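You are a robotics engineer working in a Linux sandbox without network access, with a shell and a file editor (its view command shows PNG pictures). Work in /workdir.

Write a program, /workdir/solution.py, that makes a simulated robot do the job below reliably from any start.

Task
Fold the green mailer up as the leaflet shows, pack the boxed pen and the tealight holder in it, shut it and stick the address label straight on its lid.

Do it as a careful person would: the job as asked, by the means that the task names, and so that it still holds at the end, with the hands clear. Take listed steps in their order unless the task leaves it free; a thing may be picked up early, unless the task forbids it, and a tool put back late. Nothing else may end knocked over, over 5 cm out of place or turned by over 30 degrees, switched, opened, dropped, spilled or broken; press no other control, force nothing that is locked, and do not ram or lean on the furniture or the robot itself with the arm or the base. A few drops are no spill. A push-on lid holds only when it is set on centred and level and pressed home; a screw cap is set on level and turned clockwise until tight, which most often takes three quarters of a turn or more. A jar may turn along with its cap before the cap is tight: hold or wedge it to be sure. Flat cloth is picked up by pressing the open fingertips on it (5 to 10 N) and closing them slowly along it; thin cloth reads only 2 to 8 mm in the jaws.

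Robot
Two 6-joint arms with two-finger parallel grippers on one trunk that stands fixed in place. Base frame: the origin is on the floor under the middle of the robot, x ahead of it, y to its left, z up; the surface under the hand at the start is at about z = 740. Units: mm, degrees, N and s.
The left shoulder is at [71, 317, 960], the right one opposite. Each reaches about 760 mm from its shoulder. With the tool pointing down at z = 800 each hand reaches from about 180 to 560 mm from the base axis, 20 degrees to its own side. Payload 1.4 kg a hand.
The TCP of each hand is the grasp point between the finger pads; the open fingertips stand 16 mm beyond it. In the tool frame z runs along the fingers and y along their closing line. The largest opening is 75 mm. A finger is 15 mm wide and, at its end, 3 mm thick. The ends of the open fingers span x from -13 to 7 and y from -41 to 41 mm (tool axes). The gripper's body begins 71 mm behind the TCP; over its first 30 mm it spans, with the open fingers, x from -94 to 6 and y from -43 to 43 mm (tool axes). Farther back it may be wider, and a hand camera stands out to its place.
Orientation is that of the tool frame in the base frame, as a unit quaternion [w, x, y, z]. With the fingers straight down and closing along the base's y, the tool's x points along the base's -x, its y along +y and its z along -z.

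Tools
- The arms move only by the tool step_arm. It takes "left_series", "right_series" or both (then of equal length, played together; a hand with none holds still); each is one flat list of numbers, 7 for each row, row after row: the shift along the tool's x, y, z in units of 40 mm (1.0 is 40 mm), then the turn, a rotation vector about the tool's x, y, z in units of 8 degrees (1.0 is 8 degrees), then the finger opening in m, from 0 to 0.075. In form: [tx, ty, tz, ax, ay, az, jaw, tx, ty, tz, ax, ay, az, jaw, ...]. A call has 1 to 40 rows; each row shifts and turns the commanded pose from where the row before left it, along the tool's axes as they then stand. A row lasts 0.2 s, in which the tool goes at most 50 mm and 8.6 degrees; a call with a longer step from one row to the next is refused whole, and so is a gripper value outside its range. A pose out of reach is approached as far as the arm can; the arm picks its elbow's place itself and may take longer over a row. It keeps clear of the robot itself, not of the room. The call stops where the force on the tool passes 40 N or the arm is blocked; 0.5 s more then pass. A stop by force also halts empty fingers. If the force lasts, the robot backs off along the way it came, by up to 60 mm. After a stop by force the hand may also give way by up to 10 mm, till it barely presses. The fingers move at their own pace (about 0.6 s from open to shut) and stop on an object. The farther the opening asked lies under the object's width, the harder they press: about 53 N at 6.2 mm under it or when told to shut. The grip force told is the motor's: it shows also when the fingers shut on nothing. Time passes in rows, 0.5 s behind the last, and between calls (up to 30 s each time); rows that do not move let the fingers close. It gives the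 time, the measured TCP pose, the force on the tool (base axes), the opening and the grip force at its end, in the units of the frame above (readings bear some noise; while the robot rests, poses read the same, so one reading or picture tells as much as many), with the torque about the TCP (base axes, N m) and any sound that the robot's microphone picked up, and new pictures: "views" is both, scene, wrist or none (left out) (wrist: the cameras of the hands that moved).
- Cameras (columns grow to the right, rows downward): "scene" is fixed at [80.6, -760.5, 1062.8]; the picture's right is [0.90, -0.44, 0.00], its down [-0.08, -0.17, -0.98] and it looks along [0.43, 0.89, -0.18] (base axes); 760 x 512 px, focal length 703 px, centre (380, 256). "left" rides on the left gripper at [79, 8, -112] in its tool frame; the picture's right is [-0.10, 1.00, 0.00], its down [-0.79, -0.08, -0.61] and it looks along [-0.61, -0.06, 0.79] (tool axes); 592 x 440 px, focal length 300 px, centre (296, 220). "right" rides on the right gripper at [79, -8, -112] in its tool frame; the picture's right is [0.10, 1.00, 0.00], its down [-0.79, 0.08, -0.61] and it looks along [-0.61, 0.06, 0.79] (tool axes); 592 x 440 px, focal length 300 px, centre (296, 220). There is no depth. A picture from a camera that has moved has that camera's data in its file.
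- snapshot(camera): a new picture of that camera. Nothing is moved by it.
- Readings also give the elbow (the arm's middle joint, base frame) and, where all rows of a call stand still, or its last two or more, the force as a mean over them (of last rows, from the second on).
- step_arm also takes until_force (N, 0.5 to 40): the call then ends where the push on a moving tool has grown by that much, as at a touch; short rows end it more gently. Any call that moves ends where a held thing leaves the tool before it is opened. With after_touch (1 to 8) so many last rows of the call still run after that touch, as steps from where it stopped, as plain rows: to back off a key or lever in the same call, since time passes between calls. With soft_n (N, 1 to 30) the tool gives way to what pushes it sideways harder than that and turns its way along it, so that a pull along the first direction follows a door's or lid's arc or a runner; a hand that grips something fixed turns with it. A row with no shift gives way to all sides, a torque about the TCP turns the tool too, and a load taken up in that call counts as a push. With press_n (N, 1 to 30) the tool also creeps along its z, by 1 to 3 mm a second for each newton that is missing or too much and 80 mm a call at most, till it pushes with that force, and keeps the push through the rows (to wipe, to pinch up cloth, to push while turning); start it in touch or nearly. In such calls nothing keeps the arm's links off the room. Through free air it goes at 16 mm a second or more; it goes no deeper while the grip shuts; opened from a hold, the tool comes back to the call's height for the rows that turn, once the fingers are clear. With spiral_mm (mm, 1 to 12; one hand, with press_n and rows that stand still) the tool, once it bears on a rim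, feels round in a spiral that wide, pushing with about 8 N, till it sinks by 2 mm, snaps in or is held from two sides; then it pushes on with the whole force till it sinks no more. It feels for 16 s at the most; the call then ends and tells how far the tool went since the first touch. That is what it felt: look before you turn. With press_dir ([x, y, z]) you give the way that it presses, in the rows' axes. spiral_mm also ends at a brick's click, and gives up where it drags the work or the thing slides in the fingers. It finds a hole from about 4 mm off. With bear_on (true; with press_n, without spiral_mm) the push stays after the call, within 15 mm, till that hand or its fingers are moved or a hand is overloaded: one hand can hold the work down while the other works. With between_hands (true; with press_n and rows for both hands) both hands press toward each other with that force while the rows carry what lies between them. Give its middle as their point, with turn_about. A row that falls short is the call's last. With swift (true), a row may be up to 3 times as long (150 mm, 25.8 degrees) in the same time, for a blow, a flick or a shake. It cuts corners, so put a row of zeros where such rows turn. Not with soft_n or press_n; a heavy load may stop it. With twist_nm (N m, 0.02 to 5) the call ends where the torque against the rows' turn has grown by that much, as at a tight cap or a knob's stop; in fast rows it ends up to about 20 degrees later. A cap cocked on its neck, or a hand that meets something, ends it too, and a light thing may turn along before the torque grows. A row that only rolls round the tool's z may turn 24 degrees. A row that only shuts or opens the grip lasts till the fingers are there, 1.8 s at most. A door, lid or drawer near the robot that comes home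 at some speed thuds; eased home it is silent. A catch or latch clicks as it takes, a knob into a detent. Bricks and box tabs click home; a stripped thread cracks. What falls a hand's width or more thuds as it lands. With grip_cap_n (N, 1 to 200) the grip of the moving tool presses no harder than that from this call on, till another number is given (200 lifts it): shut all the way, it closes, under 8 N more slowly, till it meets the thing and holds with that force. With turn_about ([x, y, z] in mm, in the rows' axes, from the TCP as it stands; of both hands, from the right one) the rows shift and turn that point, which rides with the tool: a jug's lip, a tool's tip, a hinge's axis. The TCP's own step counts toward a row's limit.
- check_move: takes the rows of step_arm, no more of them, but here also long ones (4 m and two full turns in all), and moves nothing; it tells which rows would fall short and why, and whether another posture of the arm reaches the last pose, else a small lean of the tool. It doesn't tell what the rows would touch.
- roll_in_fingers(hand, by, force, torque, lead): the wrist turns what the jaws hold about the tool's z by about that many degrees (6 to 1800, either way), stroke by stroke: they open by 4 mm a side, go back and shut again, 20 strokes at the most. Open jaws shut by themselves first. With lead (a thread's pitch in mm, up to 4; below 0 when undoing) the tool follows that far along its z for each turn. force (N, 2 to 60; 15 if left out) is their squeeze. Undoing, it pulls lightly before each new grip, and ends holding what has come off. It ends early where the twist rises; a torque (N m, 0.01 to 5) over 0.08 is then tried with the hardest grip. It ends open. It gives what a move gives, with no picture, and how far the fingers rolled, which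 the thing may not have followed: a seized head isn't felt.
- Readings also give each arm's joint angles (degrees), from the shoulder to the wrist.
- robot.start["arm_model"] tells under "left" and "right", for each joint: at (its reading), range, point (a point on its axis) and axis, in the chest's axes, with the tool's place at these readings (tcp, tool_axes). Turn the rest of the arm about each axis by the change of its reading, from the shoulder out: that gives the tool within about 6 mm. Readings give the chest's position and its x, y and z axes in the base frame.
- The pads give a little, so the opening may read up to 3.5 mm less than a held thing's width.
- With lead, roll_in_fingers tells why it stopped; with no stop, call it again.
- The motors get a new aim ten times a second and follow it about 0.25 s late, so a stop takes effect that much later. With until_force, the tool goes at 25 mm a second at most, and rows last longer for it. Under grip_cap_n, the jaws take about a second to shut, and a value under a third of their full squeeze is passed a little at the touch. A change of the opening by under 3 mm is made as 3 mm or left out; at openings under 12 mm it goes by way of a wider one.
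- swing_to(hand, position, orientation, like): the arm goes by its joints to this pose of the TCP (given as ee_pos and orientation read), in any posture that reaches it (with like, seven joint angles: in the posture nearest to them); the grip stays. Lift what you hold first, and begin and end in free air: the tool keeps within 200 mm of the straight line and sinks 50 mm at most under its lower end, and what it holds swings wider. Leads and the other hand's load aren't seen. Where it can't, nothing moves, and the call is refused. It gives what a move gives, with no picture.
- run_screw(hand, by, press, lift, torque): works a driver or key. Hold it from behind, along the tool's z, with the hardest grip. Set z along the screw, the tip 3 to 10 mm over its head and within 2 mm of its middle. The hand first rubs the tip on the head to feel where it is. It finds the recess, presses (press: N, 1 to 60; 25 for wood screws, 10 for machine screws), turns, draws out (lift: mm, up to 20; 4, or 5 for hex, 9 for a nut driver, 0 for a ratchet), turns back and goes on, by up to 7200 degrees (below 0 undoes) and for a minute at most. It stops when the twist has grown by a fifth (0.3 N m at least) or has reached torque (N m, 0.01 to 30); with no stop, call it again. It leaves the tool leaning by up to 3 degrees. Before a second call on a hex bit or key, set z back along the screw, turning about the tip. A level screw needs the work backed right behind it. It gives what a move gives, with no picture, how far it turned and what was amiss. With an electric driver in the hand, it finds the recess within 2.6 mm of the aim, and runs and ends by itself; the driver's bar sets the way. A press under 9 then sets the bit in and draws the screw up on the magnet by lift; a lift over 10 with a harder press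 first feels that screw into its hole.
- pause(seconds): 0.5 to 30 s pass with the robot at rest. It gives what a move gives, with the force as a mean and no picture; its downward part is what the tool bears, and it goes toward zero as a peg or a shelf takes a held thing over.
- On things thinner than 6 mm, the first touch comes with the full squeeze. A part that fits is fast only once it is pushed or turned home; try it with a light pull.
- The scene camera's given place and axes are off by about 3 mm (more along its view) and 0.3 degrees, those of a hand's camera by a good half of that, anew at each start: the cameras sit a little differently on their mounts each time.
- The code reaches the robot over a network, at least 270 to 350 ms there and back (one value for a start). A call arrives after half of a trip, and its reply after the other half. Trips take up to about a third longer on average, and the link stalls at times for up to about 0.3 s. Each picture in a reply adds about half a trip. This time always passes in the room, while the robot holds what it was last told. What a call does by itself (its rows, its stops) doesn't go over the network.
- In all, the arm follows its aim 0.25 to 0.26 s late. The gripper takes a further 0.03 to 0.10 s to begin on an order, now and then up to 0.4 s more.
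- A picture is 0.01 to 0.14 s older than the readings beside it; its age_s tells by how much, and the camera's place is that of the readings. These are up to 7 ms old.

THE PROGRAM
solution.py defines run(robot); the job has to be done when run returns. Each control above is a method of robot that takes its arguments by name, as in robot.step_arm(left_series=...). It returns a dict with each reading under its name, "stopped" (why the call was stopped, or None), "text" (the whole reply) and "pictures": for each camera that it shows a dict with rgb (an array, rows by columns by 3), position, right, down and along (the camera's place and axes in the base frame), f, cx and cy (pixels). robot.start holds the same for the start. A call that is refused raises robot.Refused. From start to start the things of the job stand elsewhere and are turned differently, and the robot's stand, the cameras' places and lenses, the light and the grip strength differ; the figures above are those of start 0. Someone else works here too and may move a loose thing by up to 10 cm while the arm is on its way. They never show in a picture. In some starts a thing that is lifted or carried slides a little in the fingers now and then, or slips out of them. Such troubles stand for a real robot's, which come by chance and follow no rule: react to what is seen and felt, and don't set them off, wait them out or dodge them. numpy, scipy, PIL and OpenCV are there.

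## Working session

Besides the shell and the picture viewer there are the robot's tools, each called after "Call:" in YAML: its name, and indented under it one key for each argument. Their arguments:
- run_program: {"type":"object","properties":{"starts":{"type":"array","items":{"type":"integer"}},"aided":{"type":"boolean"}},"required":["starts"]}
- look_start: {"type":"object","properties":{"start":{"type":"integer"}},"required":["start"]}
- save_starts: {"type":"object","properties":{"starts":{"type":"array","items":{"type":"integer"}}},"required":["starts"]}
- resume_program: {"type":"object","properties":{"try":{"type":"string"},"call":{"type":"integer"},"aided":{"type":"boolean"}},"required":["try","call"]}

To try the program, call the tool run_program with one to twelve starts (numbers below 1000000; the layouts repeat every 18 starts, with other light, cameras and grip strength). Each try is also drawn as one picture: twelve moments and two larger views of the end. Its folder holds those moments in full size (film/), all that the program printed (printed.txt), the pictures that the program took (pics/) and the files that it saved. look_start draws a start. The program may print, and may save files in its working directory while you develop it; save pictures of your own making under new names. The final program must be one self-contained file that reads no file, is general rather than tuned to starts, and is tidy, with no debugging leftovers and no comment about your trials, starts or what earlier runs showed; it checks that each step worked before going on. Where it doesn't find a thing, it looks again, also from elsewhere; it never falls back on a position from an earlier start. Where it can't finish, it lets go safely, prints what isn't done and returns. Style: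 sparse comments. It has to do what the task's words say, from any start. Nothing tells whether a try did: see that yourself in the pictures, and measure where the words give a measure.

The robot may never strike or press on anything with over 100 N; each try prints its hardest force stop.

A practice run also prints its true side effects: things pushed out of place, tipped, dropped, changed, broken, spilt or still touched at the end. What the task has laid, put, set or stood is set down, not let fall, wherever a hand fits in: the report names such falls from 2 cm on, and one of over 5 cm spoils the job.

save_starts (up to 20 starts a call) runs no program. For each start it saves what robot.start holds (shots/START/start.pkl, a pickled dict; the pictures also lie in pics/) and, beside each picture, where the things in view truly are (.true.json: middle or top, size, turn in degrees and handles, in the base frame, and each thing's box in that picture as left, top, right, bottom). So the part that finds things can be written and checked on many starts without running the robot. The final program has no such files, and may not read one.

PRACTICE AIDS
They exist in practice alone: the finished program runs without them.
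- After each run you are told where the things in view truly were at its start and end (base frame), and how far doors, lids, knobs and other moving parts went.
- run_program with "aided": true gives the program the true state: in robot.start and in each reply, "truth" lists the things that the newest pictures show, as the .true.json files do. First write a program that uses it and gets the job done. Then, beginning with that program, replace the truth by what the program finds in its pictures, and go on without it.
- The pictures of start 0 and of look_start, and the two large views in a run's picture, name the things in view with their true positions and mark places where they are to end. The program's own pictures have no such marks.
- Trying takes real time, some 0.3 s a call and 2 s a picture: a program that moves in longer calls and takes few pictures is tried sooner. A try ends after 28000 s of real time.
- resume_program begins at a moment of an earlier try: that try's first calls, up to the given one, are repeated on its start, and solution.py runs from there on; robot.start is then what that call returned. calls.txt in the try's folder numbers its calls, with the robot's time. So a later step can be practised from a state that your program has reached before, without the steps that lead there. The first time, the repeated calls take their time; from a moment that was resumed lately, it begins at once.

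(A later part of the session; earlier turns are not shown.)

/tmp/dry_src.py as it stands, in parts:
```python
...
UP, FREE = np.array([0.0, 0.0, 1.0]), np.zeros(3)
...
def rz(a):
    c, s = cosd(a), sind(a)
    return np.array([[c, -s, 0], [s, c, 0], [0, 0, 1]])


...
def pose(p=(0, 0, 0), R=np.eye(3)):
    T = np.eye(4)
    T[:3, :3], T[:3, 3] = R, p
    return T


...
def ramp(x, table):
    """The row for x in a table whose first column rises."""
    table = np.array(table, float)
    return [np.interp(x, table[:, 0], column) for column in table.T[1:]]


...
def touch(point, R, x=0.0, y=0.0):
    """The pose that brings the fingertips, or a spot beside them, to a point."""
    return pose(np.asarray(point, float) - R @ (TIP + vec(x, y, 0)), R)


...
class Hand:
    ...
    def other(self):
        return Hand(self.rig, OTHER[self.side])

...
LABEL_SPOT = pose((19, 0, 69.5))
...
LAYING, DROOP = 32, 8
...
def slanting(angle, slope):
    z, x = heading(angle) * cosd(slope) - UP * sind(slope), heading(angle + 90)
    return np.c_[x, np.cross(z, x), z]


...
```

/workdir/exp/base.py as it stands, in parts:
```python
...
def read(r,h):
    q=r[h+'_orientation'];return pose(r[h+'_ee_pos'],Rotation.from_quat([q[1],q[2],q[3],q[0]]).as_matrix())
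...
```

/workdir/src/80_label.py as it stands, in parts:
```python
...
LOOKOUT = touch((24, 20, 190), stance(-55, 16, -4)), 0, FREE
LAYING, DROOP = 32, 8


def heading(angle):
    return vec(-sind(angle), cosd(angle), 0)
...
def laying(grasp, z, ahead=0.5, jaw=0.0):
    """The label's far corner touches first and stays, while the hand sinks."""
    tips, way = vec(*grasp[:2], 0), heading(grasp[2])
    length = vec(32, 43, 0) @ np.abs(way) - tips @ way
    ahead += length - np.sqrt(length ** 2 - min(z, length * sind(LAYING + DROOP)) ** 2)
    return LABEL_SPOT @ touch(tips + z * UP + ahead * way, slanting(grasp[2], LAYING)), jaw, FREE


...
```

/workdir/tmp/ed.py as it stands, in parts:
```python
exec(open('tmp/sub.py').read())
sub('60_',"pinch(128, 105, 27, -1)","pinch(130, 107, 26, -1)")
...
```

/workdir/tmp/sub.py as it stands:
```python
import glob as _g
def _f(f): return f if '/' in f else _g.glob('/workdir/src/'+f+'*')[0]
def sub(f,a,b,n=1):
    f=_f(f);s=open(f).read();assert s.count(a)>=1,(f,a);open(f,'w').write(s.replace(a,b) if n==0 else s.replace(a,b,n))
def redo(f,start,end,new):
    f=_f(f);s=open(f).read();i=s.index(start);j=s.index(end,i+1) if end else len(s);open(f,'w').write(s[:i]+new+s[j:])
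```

```bash
cd /workdir && python3 - <<'E'
exec(open('tmp/sub.py').read())
sub('80_',"""LAYING, DROOP = 32, 8
""","""LAYING, DROOP = 32, 8
# Heading of the grasp, and how far the label turns as it comes down on one edge or the other.
VEER = [(20, 0), (42, -2.5), (53, -2.5), (64, 2.5), (120, 3)]
""")
sub('80_',"""    return LABEL_SPOT @ touch(tips + z * UP + ahead * way, slanting(grasp[2], LAYING)), jaw, FREE
""","""    target = LABEL_SPOT @ pose(R=rz(-ramp(grasp[2], VEER)[0]))
    return target @ touch(tips + z * UP + ahead * way, slanting(grasp[2], LAYING)), jaw, FREE
""")
E
cat src/10_kin.py src/20_card.py src/30_sight.py
```

```text
# ---------------------------------------------------------------- arm geometry

DOWN = np.diag([-1.0, 1.0, -1.0])
SIDE = {'left': 1, 'right': -1}
SHOULDER_Z = 960.0
UPPER, FORE, FORE_BEND = 264.0, np.hypot(245.0, 60.0), atan2d(60.0, 245.0)
WRIST_TO_TCP = vec(44.0, 0.0, 166.3)
LIMITS = np.array([[-140, 140], [-88, 118], [14, 175], [-88, 88], [-88, 88], [-118, 118]], float)


def arm_base(side):
    return vec(60.0, 300.0 * SIDE[side], SHOULDER_Z)


def chain(side, q):
    """Tool pose, and a point and the axis of each joint."""
    R0 = rz(q[0])
    p0 = arm_base(side)
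    p1 = p0 + R0 @ vec(20, 0, 0)
    p2 = p1 + R0 @ ry(q[1]) @ vec(0, 0, UPPER)
    p3 = p2 + R0 @ ry(q[1] + q[2] - 90) @ vec(245, 0, 60)
    R3 = R0 @ ry(q[1] + q[2] + q[3] - 180)
    p4 = p3 + R3 @ vec(0, 0, -74)
    R4 = R3 @ rx(q[4])
    R = R4 @ rz(q[5]) @ DOWN
    axes = np.array([UP, R0[:, 1], R0[:, 1], R0[:, 1], R3[:, 0], R4[:, 2]])
    return pose(p4 + R @ WRIST_TO_TCP, R), np.array([p0, p1, p2, p3, p4, p4]), axes


def solve_arm(side, T):
    """Joint angles for tool poses, and the least margin (degrees or half millimetres) to any limit."""
    x, y, z = np.moveaxis(T[..., :3, 3] - T[..., :3, :3] @ WRIST_TO_TCP - arm_base(side), -1, 0)
    yaw, M = atan2d(y, x), np.moveaxis(T[..., :3, :3] @ DOWN, (-2, -1), (0, 1))
    ahead, beside = cosd(yaw) * M[0] + sind(yaw) * M[1], cosd(yaw) * M[1] - sind(yaw) * M[0]
    pitch, spin = atan2d(ahead[2], M[2, 2]), atan2d(beside[0], beside[1])
    roll = -np.degrees(np.arcsin(np.clip(beside[2], -1, 1)))
    r, h = np.hypot(x, y) - 20 + 74 * sind(pitch), z + 74 * cosd(pitch)
    d = np.hypot(r, h)
    bend = np.degrees(np.arccos(np.clip((d * d - UPPER ** 2 - FORE ** 2) / (2 * UPPER * FORE), -1, 1)))
    shoulder = atan2d(r, h) - atan2d(FORE * sind(bend), UPPER + FORE * cosd(bend))
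    elbow = bend + FORE_BEND
    q = np.stack([yaw, shoulder, elbow, pitch + 180 - shoulder - elbow, roll, spin], -1)
    slack = np.minimum(q - LIMITS[:, 0], LIMITS[:, 1] - q)
    slack[..., 2] = np.minimum(LIMITS[2, 1] - elbow, (UPPER + FORE - d) / 2 - 3)
    return q, slack.min(-1)


# Errors of the readings: joint offsets, give under gravity, tool offset, base offset.
ERROR_SPREAD = vec(2, 2, 2, 3, 2, 2, .001, .1, .15, .5, .6, .1, 4, 4, 4, .5, .5, .5, 9, 9, 6, .7, .7, .7)


def true_pose(side, q, error):
    T, points, axes = chain(side, q)
    masses = ((1, (points[1] + points[2]) / 2, 1.3), (2, (points[2] + points[3]) / 2, 1.0),
              (3, (points[3] + points[4]) / 2, 0.45), (4, points[4], 0.4), (5, apply(T, (-40, 0, -90)), 0.7))
    torque = np.zeros(6)
    for last, centre, mass in masses:
        lever = centre - points[:last + 1]
        torque[:last + 1] += (axes[:last + 1, 1] * lever[:, 0] - axes[:last + 1, 0] * lever[:, 1]) * mass * 0.00981
    base = pose(arm_base(side))
    mount = base @ pose(error[18:21], rot(error[21:24])) @ inv(base)
    return mount @ chain(side, q + error[:6] + error[6:12] * torque)[0] @ pose(error[12:15], rot(error[15:18]))


def joints_for(side, T, error):
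    """The joint readings at which the tool is truly at T, and their margin."""
    aim = T
    for _ in range(3):
        aim = aim @ inv(true_pose(side, solve_arm(side, aim)[0], error)) @ T
    return solve_arm(side, aim)


def read_pose(reply, side):
    w, x, y, z = reply[side + '_orientation']
    return pose(reply[side + '_ee_pos'], Rotation.from_quat([x, y, z, w]).as_matrix())


# ---------------------------------------------------------------- shape of a hand

TIP = vec(0.0, 0.0, 16.5)
# Cuts through a finger: z, its two ends in x, its thickness.
FINGER = np.array([[16, -6, 6, 3], [0, -19, 6, 5], [-13, -31, 6, 7.5], [-35, -55, 6, 17], [-52, -88, 6, 23],
                   [-68, -94, 6, 23]], float)


def finger_points(jaw, sign):
    points = []
    for z in np.arange(16, -70, -7.0):
        back, front, thick = (np.interp(-z, -FINGER[:, 0], FINGER[:, k]) for k in (1, 2, 3))
        for x in np.linspace(back, front, 2 + int((front - back) / 14)):
            points += [(x, sign * jaw / 2, z), (x, sign * (jaw / 2 + thick), z)]
    return np.array(points)


def rod(a, b, radius):
    count = 2 + int(np.linalg.norm(np.subtract(a, b), axis=-1).max() / max(radius, 10) * 1.2)
    line = np.linspace(a, b, count, axis=-2)
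    return np.concatenate([line, np.full(line.shape[:-1] + (1,), radius)], -1)


def moved(T, balls):
    P = balls[..., :3] @ np.swapaxes(T[..., :3, :3], -1, -2) + T[..., None, :3, 3]
    return np.concatenate([P, np.broadcast_to(balls[..., 3:], P.shape[:-1] + (1,))], -1)


def between(A, B):
    """The least gap between two sets of balls."""
    P, Q = A[..., :3], B[..., :3]
    squares = (P * P).sum(-1)[..., None] + (Q * Q).sum(-1)[..., None, :] - 2 * P @ np.swapaxes(Q, -1, -2)
    return (np.sqrt(np.abs(squares)) - A[..., 3:] - B[..., None, :, 3]).min((-1, -2))


@functools.lru_cache(None)
def hand_parts(side, jaw):
    """Fingers, body, wrist, boom and camera as rows of balls (x, y, z, radius) in the tool frame."""
    fingers = [finger_points(jaw, sign) for sign in (1, -1)]
    body = grid(np.linspace(-86, -4, 6), np.linspace(-38, 38, 6), [-80])
    body = np.vstack([body, grid([-72, -16], [-34, 34], [-102])])
    camera = (85, 8 * SIDE[side], -120)
    return [np.c_[f, np.zeros(len(f))] for f in fingers] + [
        np.c_[body, np.full(len(body), 11.0)], rod((-44, 0, -112), (-44, 0, -175), 33),
        rod((-15, 2 * SIDE[side], -128), camera, 7), rod(camera, camera, 17)]


def arm_parts(side, T, jaw):
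    """The same for a pose or a stack of poses, then the wrist's motors, the forearm and the upper arm."""
    q = solve_arm(side, T)[0]

    def toward(angle):
        return np.stack([sind(angle) * cosd(q[..., 0]), sind(angle) * sind(q[..., 0]), cosd(angle)], -1)

    slope, pitch = q[..., 1] + q[..., 2], q[..., 1:4].sum(-1) - 180
    wrist, shoulder = T[..., :3, 3] - T[..., :3, :3] @ WRIST_TO_TCP, arm_base(side) + 20 * toward(0 * pitch + 90)
    bend, elbow = wrist + 74 * toward(pitch), shoulder + UPPER * toward(q[..., 1])
    near, far = wrist + 50 * toward(pitch + 90), wrist + 72 * toward(pitch + 90)
    return [moved(T, part) for part in hand_parts(side, round(jaw))] + [
        rod(near, far, 36), rod(near, bend, 30), rod(wrist, bend, 38),
        rod(bend, elbow + 40 * toward(slope) + 60 * toward(slope - 90), 36),
        joined([rod(elbow, shoulder, 46), rod(shoulder - 35 * UP, shoulder - 70 * UP, 46)])]


def joined(parts):
    return np.concatenate(parts, -2)


def own_gap(parts):
    """How much nearer the robot lets a hand come to its own shoulder."""
    return between(joined(parts[:6]), parts[-1]) - 20
# ---------------------------------------------------------------- the blank
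# Mailer frame: u to the right, v to the lid, z up from the desk, origin in the middle of the base.

CARD = 2.6
OUT = {'right': 1, 'left': -1}
OTHER = {'right': 'left', 'left': 'right'}
HALF_U, HALF_V, HEIGHT = 98.3, 59.0, 69.0
EAR_U, WING_U, LID = 94.8, 87.0, 114.5


class Panel:
    """A convex piece of card; the outline's last side is the crease to its parent."""

    def __init__(self, name, parent, outline, cut):
        self.name, self.parent = name, parent
        self.corners = np.c_[np.array(outline, float), np.full(len(outline), CARD / 2)]
        self.middle = self.corners.mean(0)
        sides = np.roll(self.corners, -1, 0) - self.corners
        normals = np.cross(sides, UP) / np.linalg.norm(sides, axis=1)[:, None]
        self.normals = normals * np.sign(((self.corners - self.middle) * normals).sum(1))[:, None]
        self.offsets = (self.normals * self.corners).sum(1)
        self.pivot, self.axis = self.corners[0], np.cross(UP, self.normals[-1])
        rim = []
        for k, side in enumerate(sides):
            length = np.linalg.norm(side)
            count = max(1, int(length / 5))
            rim += [np.r_[self.corners[k] + side * t, self.normals[k], cut[k] == 'c']
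                    for t in (np.arange(count) + 0.5) / count if length > 8 and cut[k] != '-']
        self.rim = np.array(rim)

    def outside(self, P):
        return (P @ self.normals.T - self.offsets).max(-1)


def make_panels():
    def both(half):
        return half + [(-u, v) for u, v in half[::-1]]

    # Sides are c: cut, f: fold, -: of no use to the eye.
    panels = [Panel('base', None, both([(HALF_U, -HALF_V), (HALF_U, HALF_V)]), 'ffff'),
              Panel('front', 'base', both([(EAR_U, -HALF_V), (EAR_U, -128.3), (12, -128.3)]), 'fc-cff'),
              Panel('back', 'base', both([(EAR_U, HALF_V), (EAR_U, 128)]), 'ffff'),
              Panel('lid', 'back', both([(WING_U, 128), (WING_U, 242.5)]), 'ffff'),
              Panel('tuck', 'lid', both([(82, 242.5), (82, 286), (79.4, 296), (72, 303.2), (62, 305.8)]), 'cccccccccf')]
    ear = [(EAR_U, 64), (149.7, 64), (149.7, 111), (124.6, 124.7), (EAR_U, 126)]
    wing = [(WING_U, 130), (92, 131), (110, 138), (131, 157), (146.5, 180), (146.5, 216), (WING_U, 236.7)]
    for side, s in OUT.items():
        def strip(near, near_v, far, far_v):
            return [(s * near, -near_v), (s * far, -far_v), (s * far, far_v), (s * near, near_v)]

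        panels += [Panel(side + '_front_ear', 'front', [(s * u, -v) for u, v in ear], 'ccccf'),
                   Panel(side + '_back_ear', 'back', [(s * u, v) for u, v in ear], 'ccccf'),
                   Panel(side + '_outer', 'base', strip(HALF_U, 60.6, 167.4, 60.6), 'cfcf'),
                   Panel(side + '_top', side + '_outer', strip(167.4, 56.6, 174, 56.6), '-f-f'),
                   Panel(side + '_inner', side + '_top', strip(174, 56.4, 241.3, 53.4), 'cccf'),
                   Panel(side + '_wing', 'lid', [(s * u, v) for u, v in wing], '-cccccf')]
    return panels


PANELS = make_panels()
INDEX = {p.name: k for k, p in enumerate(PANELS)}
FOLDS = [p.name for p in PANELS[1:]]
RIM = np.vstack([p.rim for p in PANELS])
RIM_PANEL = np.concatenate([np.full(len(p.rim), k) for k, p in enumerate(PANELS)])
CARRIES = np.eye(len(PANELS))
for _k, _panel in enumerate(PANELS[1:], 1):
    CARRIES[_k] += CARRIES[INDEX[_panel.parent]]


def panel_frames(M, angles):
    frames = [M]
    for panel, angle in zip(PANELS[1:], angles):
        frames.append(frames[INDEX[panel.parent]] @ turn_about(panel.pivot, panel.axis * angle))
    return frames


def shaped(**folds):
    return panel_frames(np.eye(4), [folds.get(name, 0.0) for name in FOLDS])


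def folded(panel, **folds):
    """Takes a panel of the flat blank to where these folds bring it."""
    return shaped(**folds)[INDEX[panel]]


def card_distance(frames, balls):
    """Distance of each ball from the nearest panel."""
    rows = []
    for panel, T in zip(PANELS, frames):
        P = apply(inv(T), balls[..., :3])
        rows.append(np.hypot(np.maximum(panel.outside(P), 0), P[..., 2] - CARD / 2))
    return np.min(rows, 0) - CARD / 2 - balls[..., 3]


def on_panels(frames, P, panel):
    F = np.array(frames)[panel]
    return np.einsum('nij,nj->ni', F[:, :3, :3], P) + F[:, :3, 3]


def card_hit(frames, eye, P):
    """For rays from the eye through the points P: how far along (1 is at P) they first meet card."""
    first = np.full(len(P), np.inf)
    for panel, T in zip(PANELS, frames):
        e, Q = apply(inv(T), eye), apply(inv(T), P)
        face = CARD if e[2] > CARD / 2 else 0.0
        t = (face - e[2]) / np.where(np.abs(Q[:, 2] - e[2]) < 1e-6, 1e-6, Q[:, 2] - e[2])
        hit = (t > 0) & (panel.outside(e + (Q - e) * t[:, None]) < 0)
        first[hit] = np.minimum(first[hit], t[hit])
    return first
# ---------------------------------------------------------------- pictures


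class View:
    """A picture with the pose T of its camera."""

    def __init__(self, name, picture):
        self.name, self.f = name, picture['f']
        self.centre = vec(picture['cx'], picture['cy']) - 0.5
        axes = np.c_[picture['right'], picture['down'], picture['along']]
        self.given = self.T = pose(picture['position'], Rotation.from_matrix(axes).as_matrix())
        self.raw, self.clear = picture['rgb'], np.ones(picture['rgb'].shape[:2], np.float32)

    @property
    def rgb(self):
        return cv2.GaussianBlur(self.raw.astype(np.float32), (0, 0), 0.7)

    def hues(self):
        """Green over red, the same as a share, and green over blue as a share."""
        r, g, b = cv2.split(self.rgb)
        return g - r, (g - r) / (g + r + 20), (g - b) / (g + b + 20)

    def pixel(self, P, T=None):
        Q = apply(inv(self.T if T is None else T), P)
        return np.where(Q[..., 2:] > 15, Q[..., :2] / np.maximum(Q[..., 2:], 1) * self.f + self.centre, -1e4)

    def ray(self, px):
        px = (np.asarray(px, float) - self.centre) / self.f
        return np.concatenate([px, np.ones(px.shape[:-1] + (1,))], -1) @ self.T[:3, :3].T

    def onto(self, px, z):
        ray, eye = self.ray(px), self.T[:3, 3]
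        return eye + ray * (z - eye[2]) / np.minimum(ray[..., 2:], -1e-3)

    def hide(self, parts, mask):
        """Marks where these are in the way."""
        for part in parts:
            Q = apply(inv(self.T), part[:, :3])
            ahead = Q[:, 2] > part[:, 3] + 12
            if ahead.sum() < 2:
                continue
            ring = np.array([(cosd(a), sind(a)) for a in range(0, 360, 45)])
            spread = (part[ahead, 3] + 2.5)[:, None, None] * ring
            px = (Q[ahead, None, :2] + spread) / Q[ahead, None, 2:] * self.f + self.centre
            cv2.fillConvexPoly(mask, cv2.convexHull(np.int32(np.clip(px.reshape(-1, 2), -5000, 5000))), 0.0)


def sample(image, px, blank=0.0):
    flat = np.float32(px).reshape(-1, 2)
    rows = np.zeros((-(-len(flat) // 1024) * 1024 or 1024, 2), np.float32)
    rows[:len(flat)] = flat
    out = cv2.remap(image, rows.reshape(-1, 1024, 2), None, cv2.INTER_LINEAR, borderValue=(blank,) * 3)
    return out.reshape((-1,) + image.shape[2:])[:len(flat)].reshape(np.shape(px)[:-1] + image.shape[2:])


def across(view, P, along, T=None):
    """Where edge points show, and the picture's unit normal to the edge there."""
    px = view.pixel(P, T)
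    t = view.pixel(P + along, T) - px
    return px, np.c_[t[:, 1], -t[:, 0]] / np.maximum(np.linalg.norm(t, axis=1), 1e-9)[:, None]


def nearest_peak(response, offsets, valid):
    """In each row, the place of the strong valid peak that lies nearest to the middle."""
    left, mid, right = response[:, :-2], response[:, 1:-1], response[:, 2:]
    peak = valid[:, 1:-1] & (mid >= left) & (mid > right)
    peak &= mid > 0.5 * np.where(peak, mid, 0).max(1, keepdims=True)
    k = np.where(peak, np.abs(offsets[1:-1]), np.inf).argmin(1)
    rows = np.arange(len(k))
    a, b, c = left[rows, k], mid[rows, k], right[rows, k]
    shift = np.clip(0.5 * (a - c) / np.minimum(a - 2 * b + c, -1e-6), -1, 1)
    return offsets[1:-1][k] + shift * (offsets[1] - offsets[0]), peak.any(1)


FINGER_OUTLINE = np.array([(-29.1, 0.8, -12.6), (-19.1, 0.1, -0.7), (-6.9, 0, 12.4), (-4.2, -0.1, 14.1),
                           (4.9, 0.2, 15.1), (6.2, 2.4, 14.2), (5.9, 7.5, -12.2), (6.3, 22.2, -48.1)])


def camera_mount(view, mount, jaw):
    """The camera's pose in the tool frame, from the outline of the open fingers."""
    P, along = [], []
    for sign in (1, -1):
        line = (FINGER_OUTLINE + vec(0, jaw / 2, 0)) * vec(1, sign, 1)
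        for a, b in zip(line[:-1], line[1:]):
            count = int(max(3, np.linalg.norm(b - a) / 2.5))
            P += [a + (b - a) * t for t in (np.arange(count) + 0.5) / count]
            along += [unit(b - a) * sign] * count
    P, along, light, x = np.array(P), np.array(along), view.rgb.mean(-1), np.zeros(6)

    def placed(x):
        return mount @ pose(x[:3], rot(x[3:]))

    for reach in (10, 4, 2, 2):
        px, n = across(view, P, along, placed(x))
        t = np.arange(-reach - 1.5, reach + 1.6, 0.5)
        profile = sample(light, px[:, None] + t[:, None] * n[:, None])
        rise = profile[:, 4:] - profile[:, :-4]
        shift, ok = nearest_peak(rise, t[2:-2], rise > 12)
        seen = px + shift[:, None] * n
        x = least_squares(lambda x: np.r_[2 * ((view.pixel(P, placed(x)) - seen) * n).sum(1)[ok], x[:3] / 1.5,
                                          x[3:] / 0.2], x, loss='soft_l1').x
    return placed(x)


# ---------------------------------------------------------------- tracking the mailer

ERRORS = {'left': slice(0, 24), 'right': slice(24, 48), 'scene': slice(48, 54)}
PLACE, ANGLES = slice(54, 57), slice(57, 73)
LID_DOWN = 92


class Outline:
    """The edges of the card that a view should show: steps from green to anything else, and cut edges on green."""

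    def __init__(self, view, frames):
        F, eye = np.array(frames)[RIM_PANEL], view.T[:3, 3]
        P = on_panels(frames, RIM[:, :3], RIM_PANEL)
        out, face = np.einsum('nij,nj->ni', F[:, :3, :3], RIM[:, 3:6]), F[:, :3, 2]
        face = face * np.sign(((eye - P) * face).sum(1))[:, None]
        keep = sample(view.screened, view.pixel(P)) > 0.99
        P, out, face, cut, panel = P[keep], out[keep], face[keep], RIM[keep, 6] > 0, RIM_PANEL[keep]
        edge, along = P + face * CARD / 2, np.cross(out, face)
        px, n = across(view, edge, along)
        n *= np.sign(((view.pixel(edge + out) - px) * n).sum(1))[:, None]
        width = ((view.pixel(edge - face * CARD) - px) * n).sum(1)
        far = np.linalg.norm(edge - eye, axis=1)
        seen = (1 - card_hit(frames, eye, edge)) * far < 2

        def green_at(offset):
            return np.isfinite(card_hit(frames, eye, eye + view.ray(px + offset[:, None] * n)))

        inner, outer = green_at(np.full(len(px), -3.0)), green_at(np.maximum(width, 0) + 3)
        step = seen & inner & ~outer & ~green_at(np.full(len(px), 1.5))
        line = seen & inner & outer & cut & (width > 1.0)
        keep = step | line
        self.P, self.n, self.line = np.where(line[:, None], P, edge)[keep], n[keep], line[keep]
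        self.width, self.panel, self.scale = width[keep], panel[keep], view.f / far[keep]
        self.view, self.frames, self.px = view, frames, view.pixel(self.P)
        self.piece = view.pixel(self.P + 5 * along[keep]) - self.px

    def slopes(self):
        """How far the edges move in the picture with the camera's pose; and with the mailer's place, folds and tilt."""
        T, rad = self.view.T, np.pi / 180
        Q = apply(inv(T), self.P)
        g = np.c_[self.n, -(self.n * Q[:, :2]).sum(1) / Q[:, 2]] * self.view.f / Q[:, 2:]
        w = g @ T[:3, :3].T
        turn = np.cross(self.P - self.frames[0][:3, 3], w) * rad
        folds = [np.cross(self.P - apply(F, panel.pivot), w) @ (F[:3, :3] @ panel.axis)
                 for F, panel in zip(self.frames[1:], PANELS[1:])]
        folds = np.transpose(folds) * CARRIES[self.panel, 1:] * rad
        return np.c_[-g, np.cross(g, Q) * rad], np.c_[w[:, :2], turn[:, 2], folds, w[:, 2], turn[:, :2]]

    def measure(self, reach):
        """How many pixels from its place each edge is seen, and whether it is seen."""
        view, most = self.view, np.ceil(np.max(reach, initial=2))
        t = np.arange(-most - 4.5, most + 4.6, 0.5)
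        px = self.px[:, None] + t[:, None] * self.n[:, None]
        excess, green, clear = (sample(image, px) for image in (*view.hues[:2], view.screened))

        def at(profile, steps):
            return profile[:, 8 + steps:len(t) - 8 + steps]

        near = (np.abs(t[8:-8]) <= np.reshape(reach, (-1, 1))) & (at(clear, -6) > 0.99) & (at(clear, 6) > 0.99)
        fall = at(excess, -2) - at(excess, 2)
        step = nearest_peak(fall, t[8:-8], near & (at(green, -6) > 0.08) & (at(green, 5) < 0.04) & (fall > 5))
        wide = (self.width > 4)[:, None]
        rims = np.where(wide, np.minimum(at(excess, -8), at(excess, 8)), np.minimum(at(excess, -6), at(excess, 6)))
        dip = rims - (at(excess, -1) + at(excess, 1)) / 2
        line = nearest_peak(dip, t[8:-8], near & (rims > 9) & (dip > 0.45 * rims))
        return np.where(self.line, line[0], step[0]), np.where(self.line, line[1], step[1])

    def merit(self, miss, found):
        """The length of edge that is seen, less some for what is missing; edges that show in one place count once."""
        px = (self.px + (miss * found)[:, None] * self.n)[:, None] + np.linspace(-0.4, 0.4, 5)[:, None] * self.piece[:, None]
        cells = px // 5 @ (1, 1000)
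        return sum(weight * len(np.unique(cells[kind]))
                   for weight, kind in ((0.5, found), (-0.35, ~found & ~self.line), (-0.15, ~found & self.line)))


class Tracker:
    """Kalman filter over the errors of both arms and of the scene camera, the mailer's place and its folds."""

    def __init__(self):
        self.x = np.zeros(73)
        self.P = np.diag(np.r_[ERROR_SPREAD, ERROR_SPREAD, 3, 3, 6, 0.3, 0.3, 0.3, 100, 100, 30, np.full(16, 0.3)] ** 2)
        self.mount, self.cameras, self.base, self.share, self.score = {}, [], np.eye(4), 0.0, 0.0
        self.fixed = np.zeros(len(FOLDS), bool)

    @property
    def place(self):
        return self.x[PLACE]

    @property
    def M(self):
        return lying(self.place)

    @property
    def folds(self):
        return dict(zip(FOLDS, self.x[ANGLES]))

    def error(self, side):
        return self.x[ERRORS[side]]

    def angle(self, name):
        return self.x[ANGLES][FOLDS.index(name)]

    def frames(self):
        return panel_frames(self.M, self.x[ANGLES])

    def expect(self, name, angle, doubt):
        k = ANGLES.start + FOLDS.index(name)
        self.P[k, :] = self.P[:, k] = 0
        self.x[k], self.P[k, k] = angle, doubt ** 2

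    def fix(self, folds):
        for name, angle in folds.items():
            self.expect(name, angle, 0.8)
        self.fixed |= np.isin(FOLDS, list(folds))

    def loosen(self, shift, turn, folds=0.0):
        self.P[54:, 54:] += np.diag(np.r_[shift, shift, turn, np.where(self.fixed, 0.1, 1) * folds] ** 2)

    def camera(self, view, x=None):
        e = (self.x if x is None else x)[ERRORS[view.name]]
        if view.name == 'scene':
            return view.given @ pose(e[:3], rot(e[3:]))
        return true_pose(view.name, view.joints, e) @ self.mount[view.name]

    def linearised(self, views):
        """The poses of the cameras; how the mailer's state and they change with the filter's, and their own spread."""
        cameras, H = [self.camera(view) for view in views], np.zeros((22 + 6 * len(views), 73))
        H[:19, 54:], spread = np.eye(19), [np.full(19, 0.02), vec(0.8, 0.5, 0.5)]
        for rows, view, T in zip(H[22:].reshape(-1, 6, 73), views, cameras):
            for k in range(73)[ERRORS[view.name]]:
                D = inv(T) @ self.camera(view, self.x + 0.01 * np.eye(73)[k])
                rows[:, k] = np.r_[D[:3, 3], rotvec(D[:3, :3])] / 0.01
            spread.append(np.repeat([0.5, 0.12], 3) * (0.2 if view.name == 'scene' else 1.0))
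        return cameras, H, np.concatenate(spread)

    def after(self, views):
        """The filter as it is with these pictures taken in; share and score tell how well they agree with it."""
        cameras, H, spread = self.linearised(views)
        S = H @ self.P @ H.T + np.diag(spread ** 2)
        prior, y, new = np.linalg.inv(S), np.zeros(len(S)), copy.deepcopy(self)
        for most in (44, 28, 18, 10, 6, 3, 2, 2):
            new.base = pose((0, 0, y[19])) @ lying(self.place + y[:3])
            new.base[:3, :3] = rot((*y[20:22], 0)) @ new.base[:3, :3]
            frames, rows, outlines = panel_frames(new.base, self.x[ANGLES] + y[3:19]), [], []
            for k, (view, T, dT) in enumerate(zip(views, cameras, y[22:].reshape(-1, 6))):
                view.T = T @ pose(dT[:3], rot(dT[3:]))
                edges = Outline(view, frames)
                J = np.zeros((len(edges.P), len(y)))
                J[:, 22 + 6 * k:28 + 6 * k], J[:, :22] = edges.slopes()
                reach = np.clip(3 * np.sqrt((J @ S * J).sum(1)), 2, np.maximum(2, most * np.minimum(edges.scale / 2, 1)))
                rows.append((J, *edges.measure(reach), reach, edges.scale, edges.line))
                outlines.append(edges)
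            J, miss, found, reach, scale, line = (np.concatenate(column) for column in zip(*rows))
            step, noise = np.zeros(len(y)), 0.5 + scale * np.where(line, 1.5, 1.0)
            for _ in range(4):
                weight = found / (1 + ((miss - J @ step) / (0.3 + reach / 3)) ** 2) / noise ** 2
                A = prior + (J.T * weight) @ J
                step = np.linalg.solve(A, J.T @ (weight * miss) - prior @ y)
            y += step
            y[3 + FOLDS.index('lid')] = min(y[3 + FOLDS.index('lid')], LID_DOWN - self.angle('lid'))
        good = found & (np.abs(miss - J @ step) < 0.8 + 0.6 * scale)
        ends = np.cumsum([len(edges.P) for edges in outlines])
        new.score = sum(map(Outline.merit, outlines, np.split(miss, ends), np.split(good, ends))) - y @ prior @ y / 2
        new.share, new.cameras = (good & ~line).sum() / ((~line).sum() + 10), [view.T for view in views]
        if new.share > 0.35:
            gain = self.P @ H.T @ prior
            new.x += gain @ y
            new.P -= gain @ (S - np.linalg.inv(A)) @ gain.T
            new.P = (new.P + new.P.T) / 2
        return new

    def scan(self, views, name, angles):
        """Of these angles for a fold, the one that the pictures bear out best."""
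        def score(angle):
            frames, total = panel_frames(self.base, np.where(np.array(FOLDS) == name, angle, self.x[ANGLES])), 0.0
            for view, T in zip(views, self.cameras):
                view.T = T
                edges = Outline(view, frames)
                total += edges.merit(*edges.measure(1.5 + edges.scale * (1 + 3 * CARRIES[edges.panel, INDEX[name]])))
            return total

        return max(angles, key=score)

    def searched(self, views, shift, turn):
        """The filter with the mailer, folded as it is believed to be, sought far round its last place."""
        frames = panel_frames(np.eye(4), self.x[ANGLES])
        inner, outer = (on_panels(frames, RIM[:, :3] + d * RIM[:, 3:6], RIM_PANEL) for d in (-9, 12))
        place, tests = self.place.copy(), []
        for view in views:
            view.T = self.camera(view)
            _, green, yellow = view.hues
            card, wood = (green > 0.08) & (yellow > 0.03), (green < -0.05) & (yellow > 0.09)
            free = np.isinf(card_hit(frames, apply(inv(self.M), view.T[:3, 3]), outer))
            tests.append((view, cv2.GaussianBlur((np.float32(card) - 0.7 * wood) * view.clear, (0, 0), 1.5),
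                          np.vstack([inner[::5], outer[free][::3]]),
                          np.r_[np.ones(len(inner[::5])), -np.ones(len(outer[free][::3]))]))
        for reach, step, swing, notch in ((shift, 12, turn, 5), (12, 3, 6, 1.5)):
            offsets = np.c_[grid(*[np.arange(-reach, reach + 1, step)] * 2)]
            offsets, best = np.c_[offsets, np.zeros(len(offsets))], (-np.inf, place)
            for yaw in np.arange(-swing, swing + 0.1, notch):
                M = lying(place + vec(0, 0, yaw))
                score = sum(sample(image, view.pixel(apply(M, P) + offsets[:, None])) @ sign
                            for view, image, P, sign in tests)
                if score.max() > best[0]:
                    best = score.max(), place + offsets[score.argmax()] + vec(0, 0, yaw)
            place = best[1]
        new = copy.deepcopy(self)
        new.P[PLACE, :] = new.P[:, PLACE] = 0
        new.x[PLACE] = place
        new.loosen(12, 4)
        return new
```

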